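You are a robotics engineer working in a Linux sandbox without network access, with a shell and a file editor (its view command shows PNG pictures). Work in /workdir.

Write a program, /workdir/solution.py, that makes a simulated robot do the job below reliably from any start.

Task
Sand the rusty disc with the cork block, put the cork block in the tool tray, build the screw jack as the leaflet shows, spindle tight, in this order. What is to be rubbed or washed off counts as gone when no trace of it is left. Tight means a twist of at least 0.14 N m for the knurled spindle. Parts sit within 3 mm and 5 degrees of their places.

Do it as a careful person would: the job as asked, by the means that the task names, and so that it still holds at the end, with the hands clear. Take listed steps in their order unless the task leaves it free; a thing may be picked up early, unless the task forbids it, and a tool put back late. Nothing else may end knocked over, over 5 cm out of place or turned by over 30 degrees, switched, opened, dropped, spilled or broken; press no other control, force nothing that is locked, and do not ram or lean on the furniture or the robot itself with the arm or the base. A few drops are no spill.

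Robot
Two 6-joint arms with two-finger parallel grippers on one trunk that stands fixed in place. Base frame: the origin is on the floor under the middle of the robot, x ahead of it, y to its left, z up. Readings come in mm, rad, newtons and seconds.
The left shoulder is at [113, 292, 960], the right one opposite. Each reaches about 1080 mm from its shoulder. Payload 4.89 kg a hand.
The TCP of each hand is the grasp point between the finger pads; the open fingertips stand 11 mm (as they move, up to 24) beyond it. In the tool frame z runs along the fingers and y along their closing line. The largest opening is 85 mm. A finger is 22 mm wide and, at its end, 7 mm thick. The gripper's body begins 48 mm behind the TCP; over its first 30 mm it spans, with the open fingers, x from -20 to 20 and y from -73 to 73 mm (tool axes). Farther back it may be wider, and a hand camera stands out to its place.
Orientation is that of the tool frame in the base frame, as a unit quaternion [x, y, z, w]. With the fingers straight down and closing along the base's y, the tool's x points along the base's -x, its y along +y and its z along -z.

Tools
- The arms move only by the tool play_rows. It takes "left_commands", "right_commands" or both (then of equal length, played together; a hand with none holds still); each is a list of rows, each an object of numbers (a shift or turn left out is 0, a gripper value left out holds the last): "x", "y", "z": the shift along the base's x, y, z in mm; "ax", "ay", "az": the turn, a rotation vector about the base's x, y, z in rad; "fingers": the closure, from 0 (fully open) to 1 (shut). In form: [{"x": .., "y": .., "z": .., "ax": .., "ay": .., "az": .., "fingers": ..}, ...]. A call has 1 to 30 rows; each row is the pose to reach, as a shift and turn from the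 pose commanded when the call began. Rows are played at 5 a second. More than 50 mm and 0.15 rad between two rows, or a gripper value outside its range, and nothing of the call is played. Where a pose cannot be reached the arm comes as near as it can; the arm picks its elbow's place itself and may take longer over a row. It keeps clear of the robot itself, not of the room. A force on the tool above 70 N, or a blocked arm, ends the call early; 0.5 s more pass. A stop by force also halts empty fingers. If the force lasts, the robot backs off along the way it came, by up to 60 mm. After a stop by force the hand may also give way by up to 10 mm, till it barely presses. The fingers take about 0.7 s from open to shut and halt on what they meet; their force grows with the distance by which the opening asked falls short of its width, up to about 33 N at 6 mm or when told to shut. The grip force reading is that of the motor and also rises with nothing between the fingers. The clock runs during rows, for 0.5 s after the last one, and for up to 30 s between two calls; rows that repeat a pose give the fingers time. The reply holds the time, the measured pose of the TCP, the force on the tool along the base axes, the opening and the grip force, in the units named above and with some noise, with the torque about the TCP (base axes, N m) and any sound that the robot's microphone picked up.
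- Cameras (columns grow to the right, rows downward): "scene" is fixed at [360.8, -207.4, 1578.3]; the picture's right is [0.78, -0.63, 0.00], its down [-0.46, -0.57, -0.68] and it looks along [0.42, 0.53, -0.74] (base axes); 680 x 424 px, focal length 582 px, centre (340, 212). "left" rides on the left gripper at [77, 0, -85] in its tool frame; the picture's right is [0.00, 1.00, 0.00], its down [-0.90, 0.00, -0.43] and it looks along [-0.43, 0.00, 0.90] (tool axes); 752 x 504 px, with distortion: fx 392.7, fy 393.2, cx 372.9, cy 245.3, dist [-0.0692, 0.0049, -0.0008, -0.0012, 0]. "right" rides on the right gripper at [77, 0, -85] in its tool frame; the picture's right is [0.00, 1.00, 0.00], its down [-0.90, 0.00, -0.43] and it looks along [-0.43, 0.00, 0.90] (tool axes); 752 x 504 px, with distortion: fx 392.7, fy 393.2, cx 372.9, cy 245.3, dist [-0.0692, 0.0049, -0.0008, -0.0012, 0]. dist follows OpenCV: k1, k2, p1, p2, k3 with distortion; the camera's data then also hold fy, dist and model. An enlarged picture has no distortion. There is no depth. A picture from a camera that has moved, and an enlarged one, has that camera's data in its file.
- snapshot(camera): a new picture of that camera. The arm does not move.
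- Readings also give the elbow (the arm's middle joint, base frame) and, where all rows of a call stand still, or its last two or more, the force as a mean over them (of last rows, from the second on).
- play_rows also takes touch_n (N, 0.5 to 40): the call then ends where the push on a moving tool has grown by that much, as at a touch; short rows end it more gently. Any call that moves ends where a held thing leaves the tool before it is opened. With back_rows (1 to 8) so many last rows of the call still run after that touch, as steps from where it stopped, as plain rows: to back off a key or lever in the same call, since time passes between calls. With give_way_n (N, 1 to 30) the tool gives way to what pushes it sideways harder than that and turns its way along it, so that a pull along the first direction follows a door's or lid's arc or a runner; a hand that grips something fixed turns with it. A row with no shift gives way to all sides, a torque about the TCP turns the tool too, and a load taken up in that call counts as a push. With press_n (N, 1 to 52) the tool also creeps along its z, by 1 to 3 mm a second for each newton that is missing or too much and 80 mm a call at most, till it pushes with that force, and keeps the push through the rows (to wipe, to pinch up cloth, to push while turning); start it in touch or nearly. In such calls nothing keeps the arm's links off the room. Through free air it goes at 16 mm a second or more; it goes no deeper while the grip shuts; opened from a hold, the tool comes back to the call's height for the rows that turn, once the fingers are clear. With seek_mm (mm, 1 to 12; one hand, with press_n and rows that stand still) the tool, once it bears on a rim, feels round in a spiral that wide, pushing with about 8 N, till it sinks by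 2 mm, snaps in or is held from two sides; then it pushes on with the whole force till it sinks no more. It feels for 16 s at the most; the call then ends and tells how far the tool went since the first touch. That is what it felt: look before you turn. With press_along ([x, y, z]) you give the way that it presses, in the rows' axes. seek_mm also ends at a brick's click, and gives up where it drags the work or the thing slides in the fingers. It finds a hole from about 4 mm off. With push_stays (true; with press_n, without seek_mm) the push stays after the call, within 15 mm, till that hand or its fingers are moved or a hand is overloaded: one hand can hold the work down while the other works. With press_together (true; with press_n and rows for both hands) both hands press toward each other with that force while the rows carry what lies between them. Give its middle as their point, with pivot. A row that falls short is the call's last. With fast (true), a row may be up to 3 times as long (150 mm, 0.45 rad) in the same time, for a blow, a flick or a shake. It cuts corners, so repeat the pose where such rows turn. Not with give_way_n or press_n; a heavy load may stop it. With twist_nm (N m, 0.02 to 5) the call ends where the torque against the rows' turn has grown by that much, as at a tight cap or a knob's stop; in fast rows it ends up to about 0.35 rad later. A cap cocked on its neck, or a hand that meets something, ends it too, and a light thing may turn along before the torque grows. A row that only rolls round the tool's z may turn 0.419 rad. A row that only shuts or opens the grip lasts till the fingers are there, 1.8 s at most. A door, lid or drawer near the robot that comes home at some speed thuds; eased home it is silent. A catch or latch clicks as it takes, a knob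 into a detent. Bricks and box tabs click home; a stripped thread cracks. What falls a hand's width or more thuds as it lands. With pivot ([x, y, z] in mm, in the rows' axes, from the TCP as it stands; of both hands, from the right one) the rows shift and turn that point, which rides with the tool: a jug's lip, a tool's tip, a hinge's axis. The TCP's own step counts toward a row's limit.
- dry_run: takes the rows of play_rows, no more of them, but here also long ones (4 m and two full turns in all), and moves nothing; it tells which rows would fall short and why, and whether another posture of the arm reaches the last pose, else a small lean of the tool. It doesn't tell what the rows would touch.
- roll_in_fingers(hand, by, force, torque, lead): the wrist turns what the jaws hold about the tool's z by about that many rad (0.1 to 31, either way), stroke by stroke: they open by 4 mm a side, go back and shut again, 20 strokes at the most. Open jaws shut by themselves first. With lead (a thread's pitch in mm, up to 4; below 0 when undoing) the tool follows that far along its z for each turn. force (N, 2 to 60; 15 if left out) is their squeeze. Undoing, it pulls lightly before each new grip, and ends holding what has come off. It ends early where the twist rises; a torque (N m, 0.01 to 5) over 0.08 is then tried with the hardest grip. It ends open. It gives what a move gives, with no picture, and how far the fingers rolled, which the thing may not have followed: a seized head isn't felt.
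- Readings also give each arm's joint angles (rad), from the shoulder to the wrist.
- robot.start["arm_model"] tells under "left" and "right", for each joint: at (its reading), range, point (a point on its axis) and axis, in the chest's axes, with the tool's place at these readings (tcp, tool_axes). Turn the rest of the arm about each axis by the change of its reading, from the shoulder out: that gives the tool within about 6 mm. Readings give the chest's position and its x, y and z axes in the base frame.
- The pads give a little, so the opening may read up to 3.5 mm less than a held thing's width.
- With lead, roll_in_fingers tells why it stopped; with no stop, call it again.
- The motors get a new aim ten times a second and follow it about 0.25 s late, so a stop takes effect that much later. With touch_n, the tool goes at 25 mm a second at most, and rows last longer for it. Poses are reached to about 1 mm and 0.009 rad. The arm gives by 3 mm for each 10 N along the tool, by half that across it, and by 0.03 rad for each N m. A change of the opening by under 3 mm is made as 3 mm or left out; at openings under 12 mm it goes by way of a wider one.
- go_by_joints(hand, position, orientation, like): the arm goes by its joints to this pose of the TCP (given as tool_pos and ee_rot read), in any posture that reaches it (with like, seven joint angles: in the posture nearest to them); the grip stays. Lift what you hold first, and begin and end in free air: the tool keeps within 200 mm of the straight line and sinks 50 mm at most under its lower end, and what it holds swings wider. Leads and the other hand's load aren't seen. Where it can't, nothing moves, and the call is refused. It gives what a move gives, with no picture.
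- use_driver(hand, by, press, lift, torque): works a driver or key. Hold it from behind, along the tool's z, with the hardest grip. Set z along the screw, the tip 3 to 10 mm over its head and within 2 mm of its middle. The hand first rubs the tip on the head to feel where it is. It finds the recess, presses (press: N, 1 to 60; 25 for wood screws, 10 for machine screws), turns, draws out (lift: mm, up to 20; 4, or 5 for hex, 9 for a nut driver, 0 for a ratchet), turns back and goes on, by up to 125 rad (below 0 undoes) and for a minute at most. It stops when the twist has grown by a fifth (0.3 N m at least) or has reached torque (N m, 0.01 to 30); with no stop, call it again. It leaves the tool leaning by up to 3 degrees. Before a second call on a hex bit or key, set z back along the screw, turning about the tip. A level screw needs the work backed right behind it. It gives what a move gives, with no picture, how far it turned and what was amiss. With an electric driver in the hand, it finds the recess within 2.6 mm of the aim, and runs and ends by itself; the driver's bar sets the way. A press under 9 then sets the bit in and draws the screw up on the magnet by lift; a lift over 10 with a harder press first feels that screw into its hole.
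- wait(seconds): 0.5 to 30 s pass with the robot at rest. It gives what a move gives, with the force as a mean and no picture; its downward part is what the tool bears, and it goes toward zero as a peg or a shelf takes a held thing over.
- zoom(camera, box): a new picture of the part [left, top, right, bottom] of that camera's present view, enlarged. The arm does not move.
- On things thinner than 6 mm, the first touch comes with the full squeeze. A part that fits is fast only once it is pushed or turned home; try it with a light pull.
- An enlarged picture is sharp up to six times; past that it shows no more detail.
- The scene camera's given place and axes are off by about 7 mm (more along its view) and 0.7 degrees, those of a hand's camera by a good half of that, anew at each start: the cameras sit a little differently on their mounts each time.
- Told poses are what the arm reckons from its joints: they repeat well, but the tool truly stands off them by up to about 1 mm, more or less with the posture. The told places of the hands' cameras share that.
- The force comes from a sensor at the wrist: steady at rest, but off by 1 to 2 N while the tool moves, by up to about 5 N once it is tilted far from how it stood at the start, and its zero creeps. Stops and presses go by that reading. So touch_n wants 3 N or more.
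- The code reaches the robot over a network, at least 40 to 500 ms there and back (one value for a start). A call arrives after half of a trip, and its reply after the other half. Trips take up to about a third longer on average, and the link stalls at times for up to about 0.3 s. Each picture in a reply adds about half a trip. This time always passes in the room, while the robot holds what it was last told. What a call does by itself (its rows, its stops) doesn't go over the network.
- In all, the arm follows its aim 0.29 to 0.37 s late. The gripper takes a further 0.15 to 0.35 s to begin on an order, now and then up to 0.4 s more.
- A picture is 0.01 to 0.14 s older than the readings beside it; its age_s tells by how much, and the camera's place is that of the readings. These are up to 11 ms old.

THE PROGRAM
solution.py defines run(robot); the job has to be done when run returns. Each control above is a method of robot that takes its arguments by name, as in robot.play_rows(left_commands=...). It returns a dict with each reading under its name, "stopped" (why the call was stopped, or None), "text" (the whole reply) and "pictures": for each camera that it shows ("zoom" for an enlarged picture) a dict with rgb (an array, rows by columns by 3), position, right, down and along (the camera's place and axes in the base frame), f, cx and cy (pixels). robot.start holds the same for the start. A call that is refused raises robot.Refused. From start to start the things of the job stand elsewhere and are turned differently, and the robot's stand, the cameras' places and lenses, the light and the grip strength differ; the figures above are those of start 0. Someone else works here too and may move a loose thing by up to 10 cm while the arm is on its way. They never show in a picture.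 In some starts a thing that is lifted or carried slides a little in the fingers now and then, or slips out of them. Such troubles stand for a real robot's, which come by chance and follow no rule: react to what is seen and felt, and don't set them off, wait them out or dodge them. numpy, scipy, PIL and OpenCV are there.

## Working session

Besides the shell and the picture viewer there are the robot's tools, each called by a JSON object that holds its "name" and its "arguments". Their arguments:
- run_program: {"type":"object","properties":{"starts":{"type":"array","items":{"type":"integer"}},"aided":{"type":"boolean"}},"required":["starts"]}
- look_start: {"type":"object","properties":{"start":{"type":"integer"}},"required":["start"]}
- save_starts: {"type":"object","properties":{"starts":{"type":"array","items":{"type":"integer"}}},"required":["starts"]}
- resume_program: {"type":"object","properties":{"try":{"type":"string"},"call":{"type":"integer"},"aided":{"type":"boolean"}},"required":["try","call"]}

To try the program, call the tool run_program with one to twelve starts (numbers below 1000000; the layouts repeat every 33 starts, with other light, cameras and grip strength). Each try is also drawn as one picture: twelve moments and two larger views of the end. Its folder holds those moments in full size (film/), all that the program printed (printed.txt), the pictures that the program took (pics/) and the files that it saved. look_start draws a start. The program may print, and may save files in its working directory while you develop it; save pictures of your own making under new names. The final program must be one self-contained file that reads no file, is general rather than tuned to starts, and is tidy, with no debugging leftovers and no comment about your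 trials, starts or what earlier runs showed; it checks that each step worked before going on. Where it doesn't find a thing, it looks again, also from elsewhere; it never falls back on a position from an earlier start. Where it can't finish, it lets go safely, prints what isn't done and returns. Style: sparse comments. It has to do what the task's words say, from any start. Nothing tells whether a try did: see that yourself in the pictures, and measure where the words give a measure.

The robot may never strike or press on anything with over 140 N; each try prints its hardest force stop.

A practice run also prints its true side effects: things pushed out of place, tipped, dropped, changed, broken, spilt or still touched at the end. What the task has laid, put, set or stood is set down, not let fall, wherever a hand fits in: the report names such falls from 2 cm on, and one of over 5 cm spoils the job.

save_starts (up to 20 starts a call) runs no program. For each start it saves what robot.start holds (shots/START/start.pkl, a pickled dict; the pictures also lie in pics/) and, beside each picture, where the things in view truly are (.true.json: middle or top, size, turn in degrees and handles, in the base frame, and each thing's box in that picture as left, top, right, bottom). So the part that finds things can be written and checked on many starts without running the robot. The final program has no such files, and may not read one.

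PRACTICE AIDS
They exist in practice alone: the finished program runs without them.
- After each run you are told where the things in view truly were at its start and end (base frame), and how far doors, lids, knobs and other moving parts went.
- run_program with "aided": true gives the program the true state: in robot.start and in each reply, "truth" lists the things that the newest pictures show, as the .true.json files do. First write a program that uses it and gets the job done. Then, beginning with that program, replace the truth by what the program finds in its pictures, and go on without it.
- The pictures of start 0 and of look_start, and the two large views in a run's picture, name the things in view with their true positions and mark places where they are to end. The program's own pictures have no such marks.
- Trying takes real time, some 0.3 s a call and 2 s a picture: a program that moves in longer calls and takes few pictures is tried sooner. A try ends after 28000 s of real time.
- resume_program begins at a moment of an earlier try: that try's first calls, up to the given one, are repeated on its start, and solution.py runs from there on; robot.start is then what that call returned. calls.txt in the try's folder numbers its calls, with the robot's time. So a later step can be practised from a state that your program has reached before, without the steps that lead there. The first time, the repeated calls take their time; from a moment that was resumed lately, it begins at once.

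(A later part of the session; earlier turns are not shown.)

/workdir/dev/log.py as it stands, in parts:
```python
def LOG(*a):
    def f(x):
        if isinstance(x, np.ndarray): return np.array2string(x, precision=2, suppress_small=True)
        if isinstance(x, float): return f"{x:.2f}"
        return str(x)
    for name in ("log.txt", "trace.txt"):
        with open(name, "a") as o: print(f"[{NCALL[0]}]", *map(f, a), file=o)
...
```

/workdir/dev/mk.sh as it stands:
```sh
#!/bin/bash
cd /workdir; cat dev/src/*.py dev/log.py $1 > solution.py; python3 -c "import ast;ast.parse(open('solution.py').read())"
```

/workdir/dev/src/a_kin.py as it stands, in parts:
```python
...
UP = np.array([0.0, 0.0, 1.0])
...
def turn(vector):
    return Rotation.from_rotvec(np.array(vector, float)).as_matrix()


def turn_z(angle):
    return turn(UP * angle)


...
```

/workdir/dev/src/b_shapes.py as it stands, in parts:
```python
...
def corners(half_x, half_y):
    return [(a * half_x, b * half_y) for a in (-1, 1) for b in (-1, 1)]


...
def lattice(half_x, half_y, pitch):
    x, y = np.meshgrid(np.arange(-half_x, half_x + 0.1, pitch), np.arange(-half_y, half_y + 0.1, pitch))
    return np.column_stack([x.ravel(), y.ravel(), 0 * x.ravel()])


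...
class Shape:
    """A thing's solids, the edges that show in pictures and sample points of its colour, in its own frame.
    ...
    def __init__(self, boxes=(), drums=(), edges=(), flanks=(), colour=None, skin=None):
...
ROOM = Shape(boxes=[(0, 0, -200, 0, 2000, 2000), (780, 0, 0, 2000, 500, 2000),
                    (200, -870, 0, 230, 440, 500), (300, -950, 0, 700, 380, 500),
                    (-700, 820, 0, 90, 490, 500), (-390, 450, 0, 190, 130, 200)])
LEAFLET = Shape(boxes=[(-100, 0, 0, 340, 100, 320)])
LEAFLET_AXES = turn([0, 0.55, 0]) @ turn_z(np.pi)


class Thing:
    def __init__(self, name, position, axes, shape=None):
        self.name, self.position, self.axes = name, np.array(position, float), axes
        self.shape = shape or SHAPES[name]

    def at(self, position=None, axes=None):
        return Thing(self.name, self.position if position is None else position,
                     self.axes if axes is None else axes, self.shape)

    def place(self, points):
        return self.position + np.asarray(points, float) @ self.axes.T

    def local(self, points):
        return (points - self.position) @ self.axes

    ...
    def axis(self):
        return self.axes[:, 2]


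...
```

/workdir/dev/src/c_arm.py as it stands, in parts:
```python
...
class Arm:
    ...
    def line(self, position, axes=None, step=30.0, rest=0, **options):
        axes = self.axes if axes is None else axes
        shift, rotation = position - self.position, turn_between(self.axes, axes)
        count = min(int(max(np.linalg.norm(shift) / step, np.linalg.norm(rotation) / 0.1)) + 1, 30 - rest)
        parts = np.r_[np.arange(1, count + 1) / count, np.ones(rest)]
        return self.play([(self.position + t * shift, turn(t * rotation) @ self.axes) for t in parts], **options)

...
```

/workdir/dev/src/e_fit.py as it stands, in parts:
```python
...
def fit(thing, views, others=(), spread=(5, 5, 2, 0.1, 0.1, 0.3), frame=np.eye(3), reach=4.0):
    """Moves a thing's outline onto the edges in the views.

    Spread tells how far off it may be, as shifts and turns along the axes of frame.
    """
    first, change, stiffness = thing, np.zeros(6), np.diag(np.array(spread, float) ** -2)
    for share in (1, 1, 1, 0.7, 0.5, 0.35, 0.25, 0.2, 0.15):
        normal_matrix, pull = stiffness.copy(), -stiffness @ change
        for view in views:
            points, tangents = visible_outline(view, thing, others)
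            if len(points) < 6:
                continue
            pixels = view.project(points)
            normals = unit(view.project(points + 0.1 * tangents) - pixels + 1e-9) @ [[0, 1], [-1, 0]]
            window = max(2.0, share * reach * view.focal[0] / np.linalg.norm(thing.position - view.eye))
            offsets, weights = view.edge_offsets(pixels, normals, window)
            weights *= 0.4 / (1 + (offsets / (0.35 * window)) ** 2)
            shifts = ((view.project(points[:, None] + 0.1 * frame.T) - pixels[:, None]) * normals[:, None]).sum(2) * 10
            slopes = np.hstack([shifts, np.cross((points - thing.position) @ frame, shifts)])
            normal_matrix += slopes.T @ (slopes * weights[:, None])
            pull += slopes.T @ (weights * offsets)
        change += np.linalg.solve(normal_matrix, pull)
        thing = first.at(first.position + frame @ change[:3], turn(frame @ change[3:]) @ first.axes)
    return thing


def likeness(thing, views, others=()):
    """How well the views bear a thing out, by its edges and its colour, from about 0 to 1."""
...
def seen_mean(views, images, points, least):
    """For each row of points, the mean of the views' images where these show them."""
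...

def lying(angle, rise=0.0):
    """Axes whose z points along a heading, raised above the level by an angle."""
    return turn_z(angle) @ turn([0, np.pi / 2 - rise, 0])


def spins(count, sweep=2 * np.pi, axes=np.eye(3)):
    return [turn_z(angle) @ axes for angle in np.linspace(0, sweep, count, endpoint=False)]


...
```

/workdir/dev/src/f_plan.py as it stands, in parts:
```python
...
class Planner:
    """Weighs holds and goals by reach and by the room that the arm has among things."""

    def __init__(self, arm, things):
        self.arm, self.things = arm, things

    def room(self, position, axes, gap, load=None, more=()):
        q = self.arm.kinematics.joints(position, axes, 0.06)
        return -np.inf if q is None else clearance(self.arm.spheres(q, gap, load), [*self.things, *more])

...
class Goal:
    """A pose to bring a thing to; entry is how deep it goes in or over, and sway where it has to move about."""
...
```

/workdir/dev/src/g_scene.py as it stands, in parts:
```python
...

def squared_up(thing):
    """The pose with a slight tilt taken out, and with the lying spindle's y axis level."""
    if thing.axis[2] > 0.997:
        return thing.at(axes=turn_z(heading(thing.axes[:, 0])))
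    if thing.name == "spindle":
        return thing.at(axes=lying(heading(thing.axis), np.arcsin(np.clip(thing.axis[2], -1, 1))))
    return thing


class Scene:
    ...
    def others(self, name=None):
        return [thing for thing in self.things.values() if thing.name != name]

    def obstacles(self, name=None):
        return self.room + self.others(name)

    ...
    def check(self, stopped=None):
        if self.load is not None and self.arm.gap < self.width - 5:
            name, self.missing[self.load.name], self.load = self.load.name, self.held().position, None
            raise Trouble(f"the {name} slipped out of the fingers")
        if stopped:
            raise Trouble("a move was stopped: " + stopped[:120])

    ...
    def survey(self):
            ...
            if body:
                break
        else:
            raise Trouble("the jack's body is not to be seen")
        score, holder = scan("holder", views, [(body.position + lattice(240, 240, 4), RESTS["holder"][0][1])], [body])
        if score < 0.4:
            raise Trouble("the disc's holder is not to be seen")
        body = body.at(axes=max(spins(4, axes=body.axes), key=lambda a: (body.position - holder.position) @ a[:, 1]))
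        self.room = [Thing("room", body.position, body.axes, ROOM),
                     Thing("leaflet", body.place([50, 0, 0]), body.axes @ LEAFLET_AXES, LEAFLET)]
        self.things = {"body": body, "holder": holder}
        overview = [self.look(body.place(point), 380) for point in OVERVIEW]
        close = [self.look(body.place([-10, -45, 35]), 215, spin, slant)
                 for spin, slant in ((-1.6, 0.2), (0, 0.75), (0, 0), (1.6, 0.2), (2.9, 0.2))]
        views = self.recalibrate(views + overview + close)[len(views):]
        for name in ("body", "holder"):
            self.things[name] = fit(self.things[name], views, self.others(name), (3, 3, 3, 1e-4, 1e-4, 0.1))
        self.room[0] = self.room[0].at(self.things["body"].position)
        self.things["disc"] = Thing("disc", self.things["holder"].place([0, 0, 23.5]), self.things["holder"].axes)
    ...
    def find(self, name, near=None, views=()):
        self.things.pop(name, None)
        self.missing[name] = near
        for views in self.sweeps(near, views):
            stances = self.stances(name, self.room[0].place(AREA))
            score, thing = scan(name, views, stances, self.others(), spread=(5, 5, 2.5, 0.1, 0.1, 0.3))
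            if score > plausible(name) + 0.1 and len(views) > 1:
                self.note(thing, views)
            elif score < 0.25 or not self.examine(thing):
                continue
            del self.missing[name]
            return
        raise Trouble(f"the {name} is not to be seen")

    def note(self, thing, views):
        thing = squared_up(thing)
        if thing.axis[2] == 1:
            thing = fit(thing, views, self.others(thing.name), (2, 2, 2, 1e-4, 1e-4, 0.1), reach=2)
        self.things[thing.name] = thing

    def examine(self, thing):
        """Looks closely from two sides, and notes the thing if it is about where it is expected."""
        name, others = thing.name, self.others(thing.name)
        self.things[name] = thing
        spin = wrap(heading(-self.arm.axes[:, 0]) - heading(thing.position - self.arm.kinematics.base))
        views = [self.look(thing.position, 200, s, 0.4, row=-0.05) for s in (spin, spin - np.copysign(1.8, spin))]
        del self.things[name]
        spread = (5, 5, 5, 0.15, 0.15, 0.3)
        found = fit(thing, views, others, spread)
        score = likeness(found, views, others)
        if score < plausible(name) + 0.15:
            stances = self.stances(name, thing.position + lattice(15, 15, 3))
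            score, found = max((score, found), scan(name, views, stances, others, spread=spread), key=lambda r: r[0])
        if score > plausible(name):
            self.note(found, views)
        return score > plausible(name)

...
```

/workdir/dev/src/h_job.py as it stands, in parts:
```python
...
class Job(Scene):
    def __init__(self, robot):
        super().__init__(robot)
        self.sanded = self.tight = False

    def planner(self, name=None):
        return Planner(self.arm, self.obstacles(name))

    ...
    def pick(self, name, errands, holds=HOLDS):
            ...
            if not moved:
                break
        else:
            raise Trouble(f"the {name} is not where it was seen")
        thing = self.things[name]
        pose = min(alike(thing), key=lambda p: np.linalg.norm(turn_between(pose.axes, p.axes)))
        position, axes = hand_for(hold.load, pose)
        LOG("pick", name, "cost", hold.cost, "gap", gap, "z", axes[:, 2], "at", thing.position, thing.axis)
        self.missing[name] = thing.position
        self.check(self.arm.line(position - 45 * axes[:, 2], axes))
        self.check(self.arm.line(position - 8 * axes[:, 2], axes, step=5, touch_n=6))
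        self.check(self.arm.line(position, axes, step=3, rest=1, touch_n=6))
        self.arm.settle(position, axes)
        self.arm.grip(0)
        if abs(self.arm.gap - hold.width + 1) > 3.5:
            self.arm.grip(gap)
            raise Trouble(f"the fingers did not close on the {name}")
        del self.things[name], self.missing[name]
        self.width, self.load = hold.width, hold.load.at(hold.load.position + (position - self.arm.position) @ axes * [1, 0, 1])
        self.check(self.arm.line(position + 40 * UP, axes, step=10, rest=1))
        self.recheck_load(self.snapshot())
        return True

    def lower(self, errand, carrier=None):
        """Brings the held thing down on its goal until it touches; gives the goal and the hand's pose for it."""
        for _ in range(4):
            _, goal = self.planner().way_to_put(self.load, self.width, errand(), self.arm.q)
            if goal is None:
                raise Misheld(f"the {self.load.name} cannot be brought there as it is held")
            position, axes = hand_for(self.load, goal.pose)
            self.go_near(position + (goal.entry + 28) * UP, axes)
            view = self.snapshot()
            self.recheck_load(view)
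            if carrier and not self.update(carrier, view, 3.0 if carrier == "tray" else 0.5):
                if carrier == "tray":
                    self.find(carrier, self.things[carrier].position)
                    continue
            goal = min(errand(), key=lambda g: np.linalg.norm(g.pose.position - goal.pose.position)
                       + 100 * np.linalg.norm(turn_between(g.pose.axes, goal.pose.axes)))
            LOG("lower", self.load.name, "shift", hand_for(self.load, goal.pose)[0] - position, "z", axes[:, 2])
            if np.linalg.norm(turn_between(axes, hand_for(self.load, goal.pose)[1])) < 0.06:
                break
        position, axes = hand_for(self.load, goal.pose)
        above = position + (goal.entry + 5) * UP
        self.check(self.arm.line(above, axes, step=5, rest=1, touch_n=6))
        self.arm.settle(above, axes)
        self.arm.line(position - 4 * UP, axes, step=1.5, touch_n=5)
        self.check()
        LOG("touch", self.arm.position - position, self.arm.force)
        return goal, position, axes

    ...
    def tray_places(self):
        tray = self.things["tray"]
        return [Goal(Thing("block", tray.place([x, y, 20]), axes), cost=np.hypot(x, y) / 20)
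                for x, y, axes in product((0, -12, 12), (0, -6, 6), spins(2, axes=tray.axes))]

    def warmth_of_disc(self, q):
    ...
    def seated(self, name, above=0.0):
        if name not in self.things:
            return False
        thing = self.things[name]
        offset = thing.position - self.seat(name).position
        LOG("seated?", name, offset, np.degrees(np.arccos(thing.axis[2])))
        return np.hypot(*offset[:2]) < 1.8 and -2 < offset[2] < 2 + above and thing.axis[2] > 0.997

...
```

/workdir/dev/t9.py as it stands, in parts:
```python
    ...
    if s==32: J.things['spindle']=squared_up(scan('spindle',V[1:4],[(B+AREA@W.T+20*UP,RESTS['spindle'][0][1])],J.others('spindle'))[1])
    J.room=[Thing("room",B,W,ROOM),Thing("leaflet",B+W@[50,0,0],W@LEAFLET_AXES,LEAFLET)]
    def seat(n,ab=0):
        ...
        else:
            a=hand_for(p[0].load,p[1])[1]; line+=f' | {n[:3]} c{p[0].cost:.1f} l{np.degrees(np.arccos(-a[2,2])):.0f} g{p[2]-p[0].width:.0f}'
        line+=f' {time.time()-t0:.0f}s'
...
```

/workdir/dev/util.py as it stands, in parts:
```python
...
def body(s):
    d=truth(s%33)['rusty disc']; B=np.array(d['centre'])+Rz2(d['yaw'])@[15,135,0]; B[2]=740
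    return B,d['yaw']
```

View /workdir/dev/m.png

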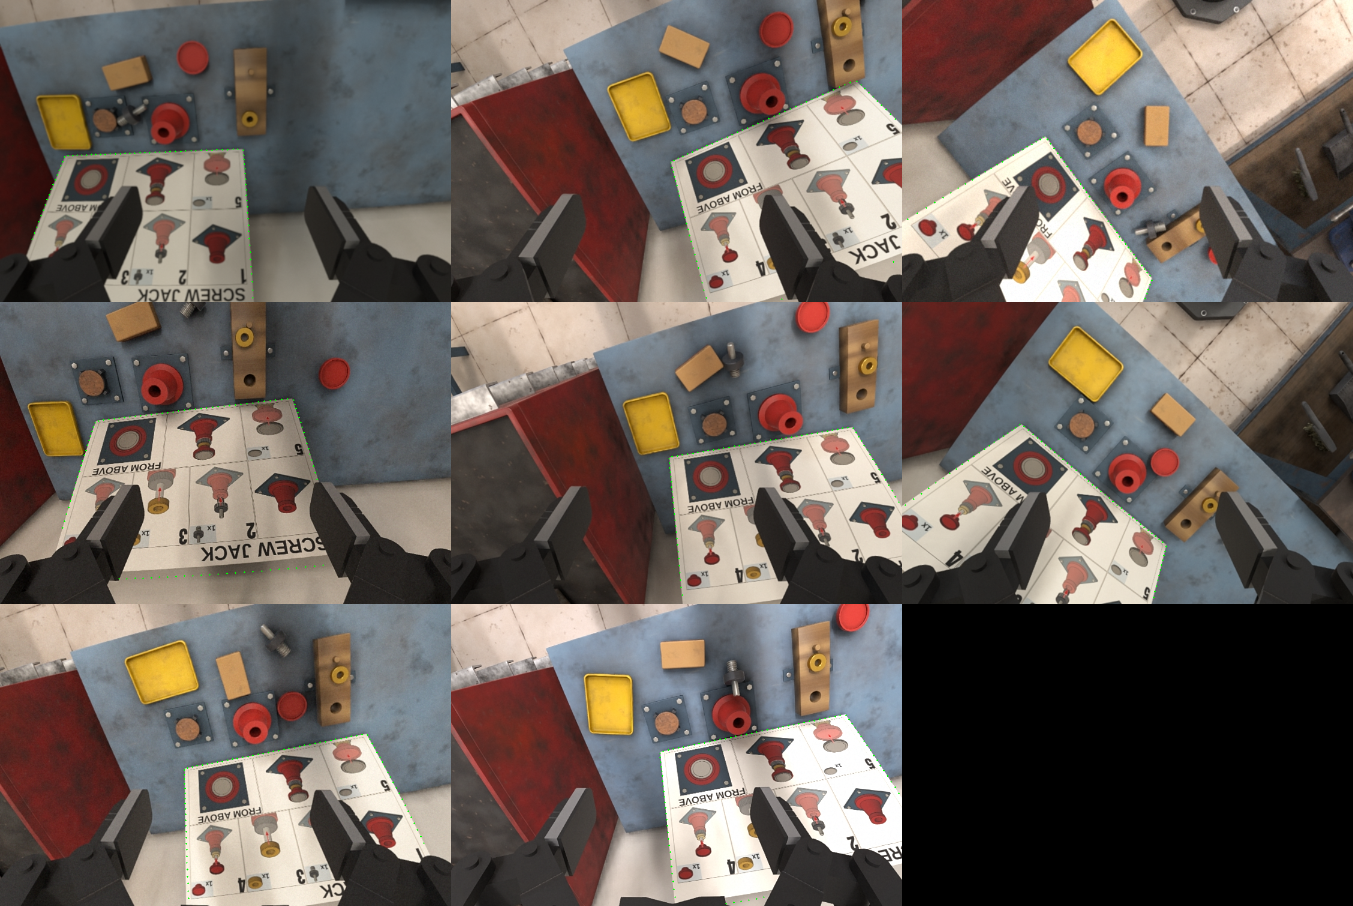

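```bash
cd /workdir && python3 - <<'EOF'
def sub(f,a,b,n=1):
    s=open('dev/src/'+f).read(); assert s.count(a)>=1,(f,a); open('dev/src/'+f,'w').write(s.replace(a,b) if n==0 else s.replace(a,b,n))
sub('b_shapes.py','''                    (200, -870, 0, 230, 440, 500), (300, -950, 0, 700, 380, 500),
''','''                    (200, -865, 0, 230, 390, 500), (200, -895, 0, 200, 440, 500), (300, -950, 0, 700, 280, 480),
''')
sub('b_shapes.py','''LEAFLET = Shape(boxes=[(-100, 0, 0, 340, 100, 320)])
LEAFLET_AXES = turn([0, 0.55, 0]) @ turn_z(np.pi)
''','''
# The leaflet leans back from its lower edge; its x runs up the sheet.
LEAFLET = Shape(boxes=[(153, 0, -200, 5, 158, 220)])
LEAFLET_AXES = turn([0, 0.53 - np.pi / 2, 0])
''')
sub('e_fit.py','''def lying(''','''def find_leaflet(views, body):
    """The leaflet's pose behind the jack, where the lower part of its outline parts light from dark."""
    inside, outside = (np.array([(inset, y, 0) for y in range(-200, 201, 16)]
                                + [(x, s * (214 - inset), 0) for s in (-1, 1) for x in range(10, 120, 12)])
                       for inset in (4, -4))
    places, light, options = body.place(lattice(48, 120, 4) + [75, 0, 0]), [view.tone[..., 0] for view in views], []
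    for angle in np.arange(-0.16, 0.17, 0.02):
        axes = body.axes @ turn_z(angle) @ LEAFLET_AXES
        scores = (seen_mean(views, light, places[:, None] + inside @ axes.T, 0.05)
                  - seen_mean(views, light, places[:, None] + outside @ axes.T, 0.05))
        options.append((scores.max(), Thing("leaflet", places[scores.argmax()], axes, LEAFLET)))
    return max(options, key=lambda option: option[0])


def lying(''')
sub('g_scene.py','''        self.room = [Thing("room", body.position, body.axes, ROOM),
                     Thing("leaflet", body.place([50, 0, 0]), body.axes @ LEAFLET_AXES, LEAFLET)]
''','''        score, leaflet = find_leaflet(views, body)
        LOG("leaflet", score, body.local(leaflet.position))
        self.room = [Thing("room", body.position, body.axes, ROOM), leaflet]
''')
sub('g_scene.py','''def squared_up(''','''def leeway(name):
    """How far a first guess may be off; the rack and the tray always stand flat on the table."""
    return (5, 5, 0.2, 1e-4, 1e-4, 0.3) if name in ("rack", "tray") else (5, 5, 3, 0.15, 0.15, 0.3)


def squared_up(''')
sub('g_scene.py','spread=(5, 5, 2.5, 0.1, 0.1, 0.3))','spread=leeway(name))')
sub('g_scene.py','''        spread = (5, 5, 5, 0.15, 0.15, 0.3)
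''','''        spread = leeway(name)
''')
sub('g_scene.py','''        thing = squared_up(thing)
        if thing.axis[2] == 1:
            thing = fit(thing, views, self.others(thing.name), (2, 2, 2, 1e-4, 1e-4, 0.1), reach=2)
''','''        thing, others = squared_up(thing), self.others(thing.name)
        if thing.name == "rack":
            thing = max((thing.at(axes=axes) for axes in spins(2, axes=thing.axes)),
                        key=lambda pose: likeness(pose, views, others))
        if thing.axis[2] == 1:
            thing = fit(thing, views, others, (2, 2, leeway(thing.name)[2], 1e-4, 1e-4, 0.1), reach=2)
''')
sub('h_job.py','''        tray = self.things["tray"]
        return [Goal(Thing("block", tray.place([x, y, 20]), axes), cost=np.hypot(x, y) / 20)
                for x, y, axes in product((0, -12, 12), (0, -6, 6), spins(2, axes=tray.axes))]
''','''        tray, goals = self.things["tray"], []
        for x, y, angle in product((0, -8, 8, -16, 16, -26, 26), (0, -7, 7, -14, 14), (0, 0.22, -0.22, 0.45, -0.45, 1.57)):
            feet = np.array([(*corner, 0) for corner in corners(40, 24)]) @ turn_z(angle).T + [x, y, 0]
            margin = ([59.8, 44.8] - abs(feet[:, :2])).min()
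            goals += [Goal(Thing("block", tray.place([x, y, 20]), axes), cost=max(16 - margin, 0) / 10)
                      for axes in spins(2, axes=tray.axes @ turn_z(angle)) if margin > 4]
        return goals
''')
sub('h_job.py','''        self.sanded = self.tight = False
''','''        self.sanded = self.tight = False
        self.snags = []
''')
sub('h_job.py','return Planner(self.arm, self.obstacles(name))','return Planner(self.arm, self.obstacles(name), self.snags)')
sub('h_job.py','''        self.missing[name] = thing.position
        self.check(self.arm.line(position - 45''','''        self.missing[name] = thing.position
        self.snags.append((position, axes))
        self.check(self.arm.line(position - 45''')
sub('h_job.py','''        del self.things[name], self.missing[name]
''','''        del self.things[name], self.missing[name], self.snags[-1]
''')
sub('h_job.py','self.arm.line(position - 4 * UP, axes, step=1.5, touch_n=5)','self.arm.line(position - 7 * UP, axes, step=1.5, touch_n=5)')
sub('h_job.py','np.degrees(np.arccos(thing.axis[2])))','np.degrees(np.arccos(min(1,thing.axis[2]))))')
sub('f_plan.py','''    def __init__(self, arm, things):
        self.arm, self.things = arm, things
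''','''    def __init__(self, arm, things, snags=()):
        self.arm, self.things, self.snags = arm, things, snags
''')
sub('f_plan.py','''                continue
            for slack in''','''                continue
            cost += 3 * sum(np.linalg.norm(position - p) < 15 and abs(axes[:, 1] @ a[:, 1]) > 0.85 for p, a in self.snags)
            for slack in''')
sub('f_plan.py','''by reach and by the room that the arm has among things."""''','''by reach and room among things; snags are hand poses at which a grasp failed."""''')
s=open('dev/t9.py').read()
s=s.replace('Thing("leaflet",B+W@[50,0,0],W@LEAFLET_AXES,LEAFLET)]','find_leaflet(V[:4],J.things["body"].at(axes=W))[1]]; line+=f" {J.room[0].local(J.room[1].position)[:2].round()}"').replace("np.arccos(-a[2,2])","np.arccos(min(1,-a[2,2]))")
open('dev/t9.py','w').write(s)
EOF
dev/mk.sh; dev/par.sh dev/t9.py
```

```text
 0 body 0.79 1.0 hol 0.75 6s [ 75. -60.] | blo NONE shift spi w40 g56 2s | spi NONE shift spi w40 g56 0s | rin c0.0 l0 g16 0s | sad c0.0 l0 g16 0s | dis c0.0 l0 g16 0s
 1 body 0.79 0.8 hol 0.83 6s [ 75. -63.] | blo c0.0 l0 g16 0s | spi NONE shift spi w40 g56 0s | rin c0.0 l0 g16 0s | sad c0.0 l0 g16 0s | dis c0.0 l0 g16 0s
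 2 body 0.82 0.6 hol 0.81 6s [87. 40.] | blo c0.0 l0 g16 0s | spi c0.0 l45 g16 0s | rin c0.0 l0 g16 0s | sad c0.0 l0 g16 0s | dis c0.0 l0 g16 0s
 3 body 0.83 0.4 hol 0.82 6s [ 63. -12.] | blo c0.0 l0 g16 0s | spi NONE shift spi w16 g32 0s | rin c0.0 l0 g16 0s | sad c0.0 l0 g16 0s | dis c0.0 l0 g16 0s
 4 body 0.82 1.9 hol 0.83 5s [ 78. -17.] | blo c0.0 l0 g16 0s | spi c0.0 l21 g16 0s | rin c0.0 l0 g16 0s | sad c0.0 l0 g16 0s | dis c0.0 l0 g16 0s
 5 body 0.82 0.8 hol 0.81 5s [ 67. -44.] | blo c0.8 l0 g16 0s | spi c0.0 l46 g16 0s | rin c0.0 l0 g16 0s | sad c0.0 l0 g16 0s | dis c0.0 l0 g16 0s
 6 body 0.78 0.8 hol 0.82 5s [ 59. -80.] | blo c0.0 l0 g16 0s | spi NONE shift spi w40 g56 0s | rin c0.0 l0 g16 0s | sad c0.0 l0 g16 0s | dis c0.0 l0 g16 0s
 7 body 0.84 0.3 hol 0.84 5s [63. 44.] | blo c0.0 l0 g16 0s | spi NONE shift spi w16 g32 0s | rin c0.0 l0 g16 0s | sad c0.0 l0 g16 0s | dis c0.0 l0 g16 0s
 8 body 0.81 0.8 hol 0.82 5s [79. 28.] | blo c1.5 l22 g16 1s | spi NONE shift spi w16 g32 0s | rin c0.8 l11 g16 0s | sad c2.2 l32 g16 0s | dis c0.0 l0 g16 0s
 9 body 0.85 1.9 hol 0.85 5s [ 58. -35.] | blo c0.0 l0 g16 0s | spi c0.3 l37 g16 0s | rin c0.0 l0 g16 0s | sad c0.0 l0 g16 0s | dis c0.0 l0 g16 0s
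10 body 0.78 1.6 hol 0.81 5s [75. 63.] | blo c0.0 l0 g16 0s | spi NONE shift spi w16 g32 0s | rin c0.0 l0 g16 0s | sad c0.0 l0 g16 0s | dis c0.0 l0 g16 0s
11 body 0.79 2.0 hol 0.85 5s [66. 19.] | blo c0.0 l0 g16 0s | spi c0.3 l36 g16 0s | rin c0.0 l0 g16 0s | sad c0.0 l0 g16 0s | dis c0.0 l0 g16 0s
12 body 0.83 0.4 hol 0.84 6s [ 67. -20.] | blo c0.0 l0 g16 0s | spi NONE shift spi w16 g32 0s | rin c0.0 l0 g16 0s | sad c0.0 l0 g16 0s | dis c0.0 l0 g16 0s
13 body 0.84 2.1 hol 0.81 6s [60. 50.] | blo c1.5 l22 g16 0s | spi NONE shift spi w40 g56 0s | rin c0.0 l0 g16 0s | sad c0.0 l0 g16 0s | dis c0.0 l0 g16 0s
14 body 0.83 1.2 hol 0.85 6s [75. 15.] | blo c0.0 l0 g16 0s | spi c0.0 l22 g16 0s | rin c0.0 l0 g16 0s | sad c0.0 l0 g16 0s | dis c0.0 l0 g16 0s
15 body 0.83 1.7 hol 0.82 6s [ 62. -40.] | blo c0.0 l0 g16 0s | spi c1.1 l20 g16 0s | rin c0.0 l0 g16 0s | sad c0.0 l0 g16 0s | dis c0.0 l0 g16 0s
17 body 0.74 1.1 hol 0.85 5s [ 74. -25.] | blo c0.8 l11 g16 0s | spi c0.0 l45 g16 0s | rin c0.0 l0 g16 0s | sad c0.0 l0 g16 0s | dis c0.0 l0 g16 0s
18 body 0.82 0.7 hol 0.78 6s [ 59. -20.] | blo c0.0 l0 g16 0s | spi c0.0 l45 g16 0s | rin c0.0 l0 g16 0s | sad c0.0 l0 g16 0s | dis c0.0 l0 g16 0s
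19 body 0.77 0.2 hol 0.82 6s [ 63. -56.] | blo c0.0 l0 g16 0s | spi NONE shift spi w16 g32 0s | rin c0.0 l0 g16 0s | sad c0.0 l0 g16 0s | dis c0.0 l0 g16 0s
20 body 0.78 1.7 hol 0.80 6s [75. 27.] | blo c0.0 l0 g16 0s | spi NONE shift spi w16 g32 0s | rin c0.0 l0 g16 0s | sad c0.0 l0 g16 0s | dis c0.0 l0 g16 0s
23 body 0.82 1.3 hol 0.84 6s [59. 39.] | blo c0.0 l0 g16 0s | spi c0.0 l21 g16 0s | rin c0.0 l0 g16 0s | sad c0.0 l0 g16 0s | dis c0.0 l0 g16 0s
27 body 0.83 1.5 hol 0.81 6s [ 58. -48.] | blo c0.0 l0 g16 0s | spi NONE shift spi w40 g56 0s | rin c0.0 l0 g16 0s | sad c0.0 l0 g16 0s | dis c0.0 l0 g16 0s
31 body 0.77 0.6 hol 0.77 6s [75. 48.] | blo c0.0 l0 g16 0s | spi NONE shift spi w12 g28 0s | rin c0.0 l0 g16 0s | sad c0.0 l0 g16 0s | dis c0.0 l0 g16 0s
32 body 0.81 1.1 hol 0.86 6s [74.  1.] | blo c0.0 l0 g16 0s | spi c0.3 l39 g16 0s | rin c0.0 l0 g16 0s | sad c0.0 l0 g16 0s | dis c0.0 l0 g16 0s
```

{"name": "run_program", "arguments": {"starts": [2,18,1]}}

```text
start 2: the program ran to its end; ended at 835 s after 516 calls; force stops 0; side effects: none; picture: runs/015_start2/film.png
truly, at the start (base frame, mm): cork block middle [720.0, 290.0, 756.0], turned -175.0 degrees; rusty disc middle [805.0, 175.0, 763.0], turned 0.0 degrees; tool tray top [687.0, 154.0, 744.0], turned 4.0 degrees; thrust ring middle [754.0, 485.0, 773.0], turned -97.0 degrees; jack saddle middle [800.0, 393.0, 754.0], turned -83.0 degrees; knurled spindle middle [672.0, 375.0, 760.0], turned 35.0 degrees; vice screw bar middle [430.0, 585.0, 846.0], turned to 0.0 degrees (shut 0.0, open 200.0); vice jaw middle [430.0, 660.0, 870.0], slid to 0.0 (shut 0.0, open 80.0); tool tray middle [687.0, 154.0, 747.0], turned 4.0 degrees
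truly, at the end (base frame, mm): cork block middle [687.0, 153.0, 760.0], turned -86.0 degrees; rusty disc middle [806.0, 175.0, 764.0], turned 0.0 degrees; tool tray top [687.0, 154.0, 744.0], turned 4.0 degrees; thrust ring middle [754.0, 485.0, 773.0], turned -97.0 degrees; jack saddle middle [800.0, 393.0, 754.0], turned -83.0 degrees; knurled spindle middle [682.0, 607.0, 760.0], turned -102.0 degrees; jack leaflet middle [999.0, 348.0, 873.0], turned -90.0 degrees; tool tray middle [687.0, 154.0, 747.0], turned 4.0 degrees; top tool cabinet drawer middle [769.0, -400.0, 872.0], slid to 0.0 (shut 0.0, open 375.0)
truly, parts that move: vice screw bar turns from 0 (shut) to 200 (open) degrees: 0 at the start, 0 to 0 on the way, 0 at the end; vice jaw slides from 0 (shut) to 80 (open) mm: 0 at the start, 0 to 0 on the way, 0 at the end; top tool cabinet drawer slides from 0 (shut) to 375 (open) mm: 0 at the start, 0 to 0 on the way, 0 at the end
Trying again: there is no way to take the spindle
Trying again: there is no way to take the spindle
Trying again: there is no way to take the spindle
Trying again: there is no way to take the spindle
Trying again: there is no way to take the spindle
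Trying again: there is no way to take the spindle
Not done: screw the spindle in tight; put the ring on the spindle; put the saddle on the spindle; lay the disc in the saddle; check the result

start 18: the program ran to its end; ended at 541 s after 218 calls; force stops 0; side effects: none; picture: runs/015_start18/film.png
truly, at the start (base frame, mm): cork block middle [725.0, 188.0, 756.0], turned 82.0 degrees; rusty disc middle [805.0, 125.0, 763.0], turned 0.0 degrees; tool tray top [699.0, 45.0, 744.0], turned -87.0 degrees; thrust ring middle [766.0, 421.0, 773.0], turned -96.0 degrees; jack saddle middle [662.0, 338.0, 754.0], turned 131.0 degrees; knurled spindle middle [627.0, 180.0, 760.0], turned 166.0 degrees; vice screw bar middle [430.0, 535.0, 846.0], turned to 0.0 degrees (shut 0.0, open 200.0); vice jaw middle [430.0, 610.0, 870.0], slid to 0.0 (shut 0.0, open 80.0); tool tray middle [699.0, 45.0, 747.0], turned -87.0 degrees; top tool cabinet drawer middle [769.0, -450.0, 872.0], slid to 0.0 (shut 0.0, open 375.0); bottom left small parts cabinet drawer middle [985.0, -321.0, 1008.0], slid to 0.0 (shut 0.0, open 125.0)
truly, at the end (base frame, mm): cork block middle [700.0, 45.0, 760.0], turned 3.0 degrees; rusty disc middle [820.0, 260.0, 871.0], turned 16.0 degrees; tool tray top [699.0, 45.0, 744.0], turned -87.0 degrees; thrust ring middle [820.0, 260.0, 838.0], turned -125.0 degrees; jack saddle middle [820.0, 260.0, 857.0], turned 157.0 degrees; knurled spindle middle [820.0, 260.0, 826.0], turned -133.0 degrees; jack leaflet middle [975.0, 240.0, 873.0], turned -90.0 degrees; tool tray middle [699.0, 45.0, 747.0], turned -87.0 degrees; top tool cabinet drawer middle [769.0, -450.0, 872.0], slid to 0.0 (shut 0.0, open 375.0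)
truly, parts that move: vice screw bar turns from 0 (shut) to 200 (open) degrees: 0 at the start, 0 to 0 on the way, 0 at the end; vice jaw slides from 0 (shut) to 80 (open) mm: 0 at the start, 0 to 0 on the way, 0 at the end; top tool cabinet drawer slides from 0 (shut) to 375 (open) mm: 0 at the start, 0 to 0 on the way, 0 at the end; bottom left small parts cabinet drawer slides from 0 (shut) to 125 (open) mm: 0 at the start, 0 to 0 on the way, 0 at the end
The job is done.

start 1: the program ran to its end; ended at 322 s after 180 calls; force stops 0; side effects: none; picture: runs/015_start1/film.png
truly, at the start (base frame, mm): cork block middle [658.0, 195.0, 756.0], turned -76.0 degrees; rusty disc middle [805.0, 175.0, 763.0], turned 0.0 degrees; tool tray top [750.0, 70.0, 744.0], turned -96.0 degrees; thrust ring middle [772.0, 480.0, 773.0], turned -99.0 degrees; jack saddle middle [743.0, 280.0, 754.0], turned 108.0 degrees; knurled spindle middle [847.0, 585.0, 760.0], turned -43.0 degrees; vice screw bar middle [430.0, 585.0, 846.0], turned to 0.0 degrees (shut 0.0, open 200.0); vice jaw middle [430.0, 660.0, 870.0], slid to 0.0 (shut 0.0, open 80.0); tool tray middle [750.0, 70.0, 747.0], turned -96.0 degrees; top tool cabinet drawer middle [769.0, -400.0, 872.0], slid to 0.0 (shut 0.0, open 375.0)
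truly, at the end (base frame, mm): cork block middle [693.0, 604.0, 756.0], turned 179.0 degrees; rusty disc middle [804.0, 175.0, 764.0], turned 0.0 degrees; tool tray top [751.0, 70.0, 744.0], turned -96.0 degrees; thrust ring middle [772.0, 480.0, 773.0], turned -99.0 degrees; jack saddle middle [743.0, 280.0, 754.0], turned 108.0 degrees; knurled spindle middle [847.0, 585.0, 760.0], turned -43.0 degrees; jack leaflet middle [989.0, 247.0, 873.0], turned -89.0 degrees; tool tray middle [751.0, 70.0, 747.0], turned -96.0 degrees; top tool cabinet drawer middle [769.0, -400.0, 872.0], slid to 0.0 (shut 0.0, open 375.0)
truly, parts that move: vice screw bar turns from 0 (shut) to 200 (open) degrees: 0 at the start, 0 to 0 on the way, 0 at the end; vice jaw slides from 0 (shut) to 80 (open) mm: 0 at the start, 0 to 0 on the way, 0 at the end; top tool cabinet drawer slides from 0 (shut) to 375 (open) mm: 0 at the start, 0 to 0 on the way, 0 at the end
Trying again: the block does not lie in the tray
Trying again: the block does not lie in the tray
Trying again: the block does not lie in the tray
Trying again: the block does not lie in the tray
Trying again: a move was stopped: stopped in row 6 (left hand): the force on the tool changed by as much as was asked; the commanded pose now lies on the 
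Trying again: a move was stopped: stopped in row 6 (left hand): the force on the tool changed by as much as was asked; the commanded pose now lies on the 
Not done: put the block in the tray; screw the spindle in tight; put the ring on the spindle; put the saddle on the spindle; lay the disc in the saddle; check the result
```

```bash
cd /workdir; cut -c1-170 runs/015_start18/log.txt | grep -v '^chest\|^right_\|^fingers' ; echo; head -50 runs/015_start2/log.txt | cut -c1-170; echo; cut -c1-170 runs/015_start1/log.txt
```

```text
[18] leaflet 0.73943377 [ 59. -20.   0.]
[42] done find the things
[44] pick block cost 0.00 gap 64 z [ 0.  0. -1.] at [724.65 188.09 755.47] [0. 0. 1.]
[53] inhand block 0.83 [-1.16  0.02  0.64] [ 0.08 -0.25  0.24]
[55] inhand block 0.73 [ 0.34 -0.01  0.56] [ 0.04  0.97 -0.11]
[55] lower block shift [-0.02 -0.04  0.54] z [ 0.  0. -1.]
[60] touch [ 0.16 -0.54 -1.11] [-0.7 -0.8  0.1]
[66] rust [0.08 0.1  0.13 0.15] False
[68] inhand block 0.76 [-0.49  0.02 -1.48] [-0.   -0.18  0.15]
[68] lower block shift [ 0.2   0.38 -1.48] z [-0.   -0.01 -1.  ]
[73] touch [-0.03  0.08 -1.32] [-0.8  0.1  0.6]
[78] rust [0.08 0.1  0.13 0.15] [-0.01  0.    0.01  0.01]
[78] done sand the disc
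[80] inhand block 0.71 [ 0.36 -0.07 -0.51] [-0.19  0.89 -0.49]
[80] lower block shift [-0.15 -0.17 -0.35] z [-0.01 -0.   -1.  ]
[85] touch [ 0.03 -0.01 -2.24] [-0.3 -0.7  0.7]
[91] done put the block in the tray
[93] pick spindle cost 0.04 gap 56 z [-0.68  0.17 -0.72] at [623.69 181.34 758.63] [ 0.97 -0.24  0.02]
[102] inhand spindle 0.67 [ 0.2   0.28 -1.44] [ 0.15  1.83 -0.16]
[104] inhand spindle 0.71 [-0.36 -0.29  0.09] [-0.23 -0.09  0.24]
[104] lower spindle shift [-0.22 -0.37 -0.09] z [ 0.51  0.52 -0.69]
[109] touch [0.08 0.55 0.96] [-2.1 -0.4 -0.6]
[121] roll None 0, 1.803, 1.583, 1.571, -0.059]
strokes: 7 [-0.5  -0.02 -9.21]
[122] roll the twist at the wrist rose to the torque asked for  1374.1]
strokes: 5
stopped: the twist at the wrist rose to the torque asked for [ -0.2   -0.12 -14.51]
[127] seated? spindle [-0.04  0.04 -0.46] 0.00
[127] done screw the spindle in tight
[127] seated? ring [-53.93 161.17 -63.72] 0.00
[129] pick ring cost 0.00 gap 48 z [ 0.  0. -1.] at [766.43 421.47 773.49] [0. 0. 1.]
[138] inhand ring 0.87 [-0.27 -0.01  0.67] [ 0.03 -1.52  0.  ]
[140] inhand ring 0.89 [ 0.02 -0.02 -0.01] [0.04 0.24 0.  ]
[140] lower ring shift [-0.31  0.47 -0.13] z [ 0.01  0.03 -1.  ]
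[145] touch [-0.32 -0.26  0.43] [-0.5 -0.3  0.6]
[151] seated? ring [ 0.  -0.3 -0. ] 0.00
[151] done put the ring on the spindle
[151] seated? saddle [-157.24   78.3  -102.69] 0.00
[153] pick saddle cost 0.00 gap 74 z [ 0.  0. -1.] at [662.18 338.11 753.95] [0. 0. 1.]
[162] inhand saddle 0.69 [-0.61 -0.06  0.89] [-0.15 -1.43 -0.  ]
[164] inhand saddle 0.72 [-0.41 -0.02  0.23] [ 0.15 -0.06  0.  ]
[164] lower saddle shift [-0.17 -0.38  0.46] z [-0.02 -0.01 -1.  ]
[169] touch [ 0.48  0.48 13.49] [ 0.4 -0.5 -2.3]
[170] seek [ 0.08 -0.82 -1.31] [-1.5  1.2  0.8]
[176] seated? saddle [ 0.26 -0.24 -0.56] 0.00
[176] done put the saddle on the spindle
[176] seated? disc [ -16.12 -134.76 -108.07] 0.00
[178] pick disc cost 0.00 gap 66 z [ 0.  0. -1.] at [804.98 125.83 762.76] [0. 0. 1.]
[187] inhand disc 0.78 [-0.82  0.02  0.09] [ 0.   -0.01  0.  ]
[189] inhand disc 0.67 [0.09 0.09 0.37] [-0.03 -0.56 -0.  ]
[189] lower disc shift [ 0.08 -0.18  0.37] z [-0.  0. -1.]
[194] touch [0.18 0.5  1.33] [-0.9  0.5  0.3]
[200] seated? disc [-0.28  0.53 -0.6 ] 0.00
[200] done lay the disc in the saddle
[216] seated? saddle [0.36 0.17 0.23] 0.00
[216] seated? disc [-0.45  0.46 -0.91] 0.00
[216] done check the result
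[218] PRINT The job is done.
[218] cpu 29.74

[9] leaflet 0.6756625 [83. 40.  0.]
[25] done find the things
[27] pick block cost 0.00 gap 64 z [ 0.  0. -1.] at [720.58 289.88 755.03] [0. 0. 1.]
[36] inhand block 0.86 [ 0.36 -0.04  0.08] [-0.13 -2.02 -0.07]
[38] inhand block 0.82 [-0.36  0.    0.14] [-0.    0.41  0.07]
[38] lower block shift [-0.46 -0.13  0.15] z [-0.03 -0.01 -1.  ]
[43] touch [0.01 0.79 0.28] [-0.1 -0.2  0.6]
[49] rust [0.11 0.13 0.16 0.17] False
[51] inhand block 0.85 [ 0.23 -0.01 -0.3 ] [-0.03 -1.25 -0.04]
[51] lower block shift [ 0.55  0.17 -0.3 ] z [-0.03 -0.01 -1.  ]
[56] touch [-0.04 -0.48 -0.32] [-0.4 -0.3  0.5]
[61] rust [0.11 0.13 0.16 0.17] [-0.01  0.    0.01  0.02]
[61] done sand the disc
[63] inhand block 0.87 [ 0.06 -0.01 -0.77] [-0.08 -1.53 -0.05]
[63] lower block shift [ 0.1   0.08 -0.64] z [ 0.01 -0.05 -1.  ]
[68] touch [-0.71  0.25 -1.  ] [ 0.3 -0.3  1. ]
[74] done put the block in the tray
[84] pick spindle cost 0 gap 56 z [ 0.    0.01 -1.  ] at [739.81 363.51 759.13] [0.13 0.99 0.01]
[93] inhand spindle 0.58 [-1.01 -0.01  1.3 ] [ 0.01 -1.17 -0.27]
[95] inhand spindle 0.62 [ 0.26 -0.01 -0.13] [-0.    0.23  0.07]
[95] lower spindle shift [-0.2   0.04 -0.14] z [ 0.02 -0.   -1.  ]
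[100] touch [-0.56  0.07 -1.99] [ 0.  0. -2.]
[108] pick spindle cost 0 gap 56 z [ 0.03 -0.01 -1.  ] at [686.65 604.65 759.09] [-0.98  0.21 -0.03]
[117] inhand spindle 0.70 [-0.63  0.13  1.23] [-0.   -0.68  0.35]
[119] inhand spindle 0.69 [-0.24 -0.08  0.25] [ 0.    0.36 -0.28]
[119] lower spindle shift [-0.29  0.15  0.25] z [-0.01  0.   -1.  ]
[124] touch [ 0.25  0.09 -2.73] [ 0.  -0.2 -2. ]
[132] pick spindle cost 0 gap 56 z [ 0.01 -0.   -1.  ] at [683.45 600.95 758.72] [-0.98  0.21 -0.01]
[141] inhand spindle 0.62 [-0.49 -0.08  0.1 ] [ 0.   -0.94 -0.26]
[143] inhand spindle 0.60 [-0.28 -0.06 -0.02] [-0.   -0.58  0.05]
[143] lower spindle shift [ 0.14 -0.09 -0.  ] z [ 0.02 -0.   -1.  ]
[148] touch [-0.42 -0.37 -1.44] [ 0.3 -0.7 -1.7]
[154] PRINT Trying again: there is no way to take the spindle
[156] pick spindle cost 0 gap 56 z [ 0.03 -0.01 -1.  ] at [684.63 594.91 758.58] [-0.98  0.21 -0.03]
[165] inhand spindle 0.69 [-0.72 -0.05  0.57] [ 0.   -0.54 -0.02]
[167] inhand spindle 0.70 [-0.13  0.04 -0.4 ] [-0.   -0.1   0.16]
[167] lower spindle shift [-0.12 -0.02 -0.4 ] z [-0.01  0.   -1.  ]
[172] touch [-0.22  0.03 -1.67] [-0.2  0.4  0.5]
[180] pick spindle cost 0 gap 56 z [ 0.01 -0.   -1.  ] at [683.71 606.31 757.95] [-0.98  0.21 -0.01]
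[189] inhand spindle 0.63 [-0.67 -0.06 -0.42] [-0.01 -1.53  0.21]
[191] inhand spindle 0.62 [-0.68 -0.04  0.42] [-0.   -0.57  0.05]
[191] lower spindle shift [ 0.53 -0.15  0.45] z [ 0.03 -0.01 -1.  ]
[196] touch [-0.12 -0.13 -1.95] [-0.1  0.7 -1.6]
[204] pick spindle cost 0 gap 56 z [ 0.03 -0.01 -1.  ] at [687.06 604.93 759.45] [-0.98  0.21 -0.03]
[213] inhand spindle 0.70 [-0.68 -0.04  1.38] [-0.   -0.49  0.16]
[215] inhand spindle 0.68 [0.04 0.07 0.29] [ 0.   -0.08 -0.03]
[215] lower spindle shift [ 0.04 -0.07  0.29] z [-0.01  0.   -1.  ]
[220] touch [-0.31  0.17 -2.09] [ 0.3 -0.1 -1.9]
[226] PRINT Trying again: there is no way to take the spindle
[228] pick spindle cost 0 gap 56 z [ 0.01 -0.   -1.  ] at [683.5  605.89 758.5 ] [-0.98  0.21 -0.01]

[9] leaflet 0.55354977 [71. 80. -0.]
[25] done find the things
[27] pick block cost 0.00 gap 64 z [ 0.  0. -1.] at [658.37 195.6  756.19] [0. 0. 1.]
[36] inhand block 0.92 [-0.49  0.05  0.69] [ 0.23 -1.51  0.26]
[38] inhand block 0.87 [ 0.33 -0.01  0.5 ] [-0.04  0.3  -0.08]
[38] lower block shift [-0.14  0.2   0.49] z [ 0.01 -0.02 -1.  ]
[43] touch [ 0.77  0.01 -0.52] [ 0.9 -0.4 -0.3]
[49] rust [0.1  0.13 0.16 0.17] False
[51] inhand block 0.90 [-0.94 -0.04 -1.62] [-0.03 -0.75 -0.27]
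[51] lower block shift [ 0.63 -0.43 -1.58] z [ 0.02 -0.01 -1.  ]
[56] touch [ 0.04  0.17 -2.15] [0.1 0.  0.4]
[61] rust [0.11 0.13 0.16 0.17] [-0.01 -0.    0.01  0.01]
[61] done sand the disc
[63] inhand block 0.80 [-0.79 -0.01 -1.94] [-0.06 -1.05 -0.05]
[63] lower block shift [-0.09  0.98 -1.82] z [-0.03  0.01 -1.  ]
[68] touch [0.49 0.84 1.7 ] [-0.2 -0.3  0.1]
[74] PRINT Trying again: the block does not lie in the tray
[76] pick block cost 0.00 gap 64 z [ 0.  0. -1.] at [748.91  70.47 760.38] [0. 0. 1.]
[85] inhand block 0.73 [-0.87  0.03  1.74] [0.12 0.13 0.15]
[87] inhand block 0.69 [ 0.16 -0.05  0.34] [-0.06  0.41 -0.25]
[87] lower block shift [ 0.62 -0.65  0.19] z [-0. -0. -1.]
[92] touch [-0.48 -0.16  3.46] [-0.4 -0.7  0.5]
[98] PRINT Trying again: the block does not lie in the tray
[100] pick block cost 0.00 gap 64 z [ 0.  0. -1.] at [751.24  68.87 760.01] [0. 0. 1.]
[109] inhand block 0.85 [-0.15  0.02  0.07] [-0.02 -1.45  0.05]
[111] inhand block 0.84 [0.1  0.02 0.03] [0.08 0.09 0.  ]
[111] lower block shift [-0.06 -0.51 -0.13] z [-0.03  0.   -1.  ]
[116] touch [-0.45  0.26  4.24] [0.1 0.2 1.5]
[122] PRINT Trying again: the block does not lie in the tray
[124] pick block cost 0.00 gap 64 z [ 0.  0. -1.] at [749.28  69.65 760.35] [0. 0. 1.]
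[133] inhand block 0.76 [-0.37  0.04  1.34] [ 0.14 -0.56  0.45]
[135] inhand block 0.70 [-0.03  0.    0.41] [0.02 1.15 0.02]
[135] lower block shift [-0.01 -0.74  0.43] z [ 0.01 -0.   -1.  ]
[140] touch [0.49 0.03 3.5 ] [-0.5 -0.4  1. ]
[146] PRINT Trying again: the block does not lie in the tray
[148] pick block cost 0.00 gap 64 z [ 0.  0. -1.] at [752.29  68.66 760.25] [0. 0. 1.]
[157] inhand block 0.80 [-0.06  0.03  0.23] [ 0.07 -1.59  0.15]
[159] inhand block 0.84 [-0.37  0.01 -0.05] [ 0.    0.04 -0.  ]
[159] lower block shift [-0.3  -0.47 -0.16] z [-0.03  0.   -1.  ]
[160] PRINT Trying again: a move was stopped: stopped in row 6 (left hand): the force on the tool changed by as much as was asked; the commanded pose now lies on the 
[163] inhand block 0.84 [-0.28  0.03  0.34] [ 0.1  -0.19  0.16]
[163] lower block shift [0.19 0.07 0.28] z [-0.03  0.   -1.  ]
[164] PRINT Trying again: a move was stopped: stopped in row 6 (left hand): the force on the tool changed by as much as was asked; the commanded pose now lies on the 
[167] inhand block 0.84 [ 0.3  -0.04  0.35] [-0.03 -0.28 -0.31]
[167] lower block shift [0.39 0.05 0.34] z [-0.03  0.   -1.  ]
[172] touch [ 0.39 -0.    4.45] [ 0.3 -0.8 -0.4]
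[180] PRINT Not done: put the block in the tray; screw the spindle in tight; put the ring on the spindle; put the saddle on the spindle; lay the disc in the saddle; check
[180] cpu 21.26
```

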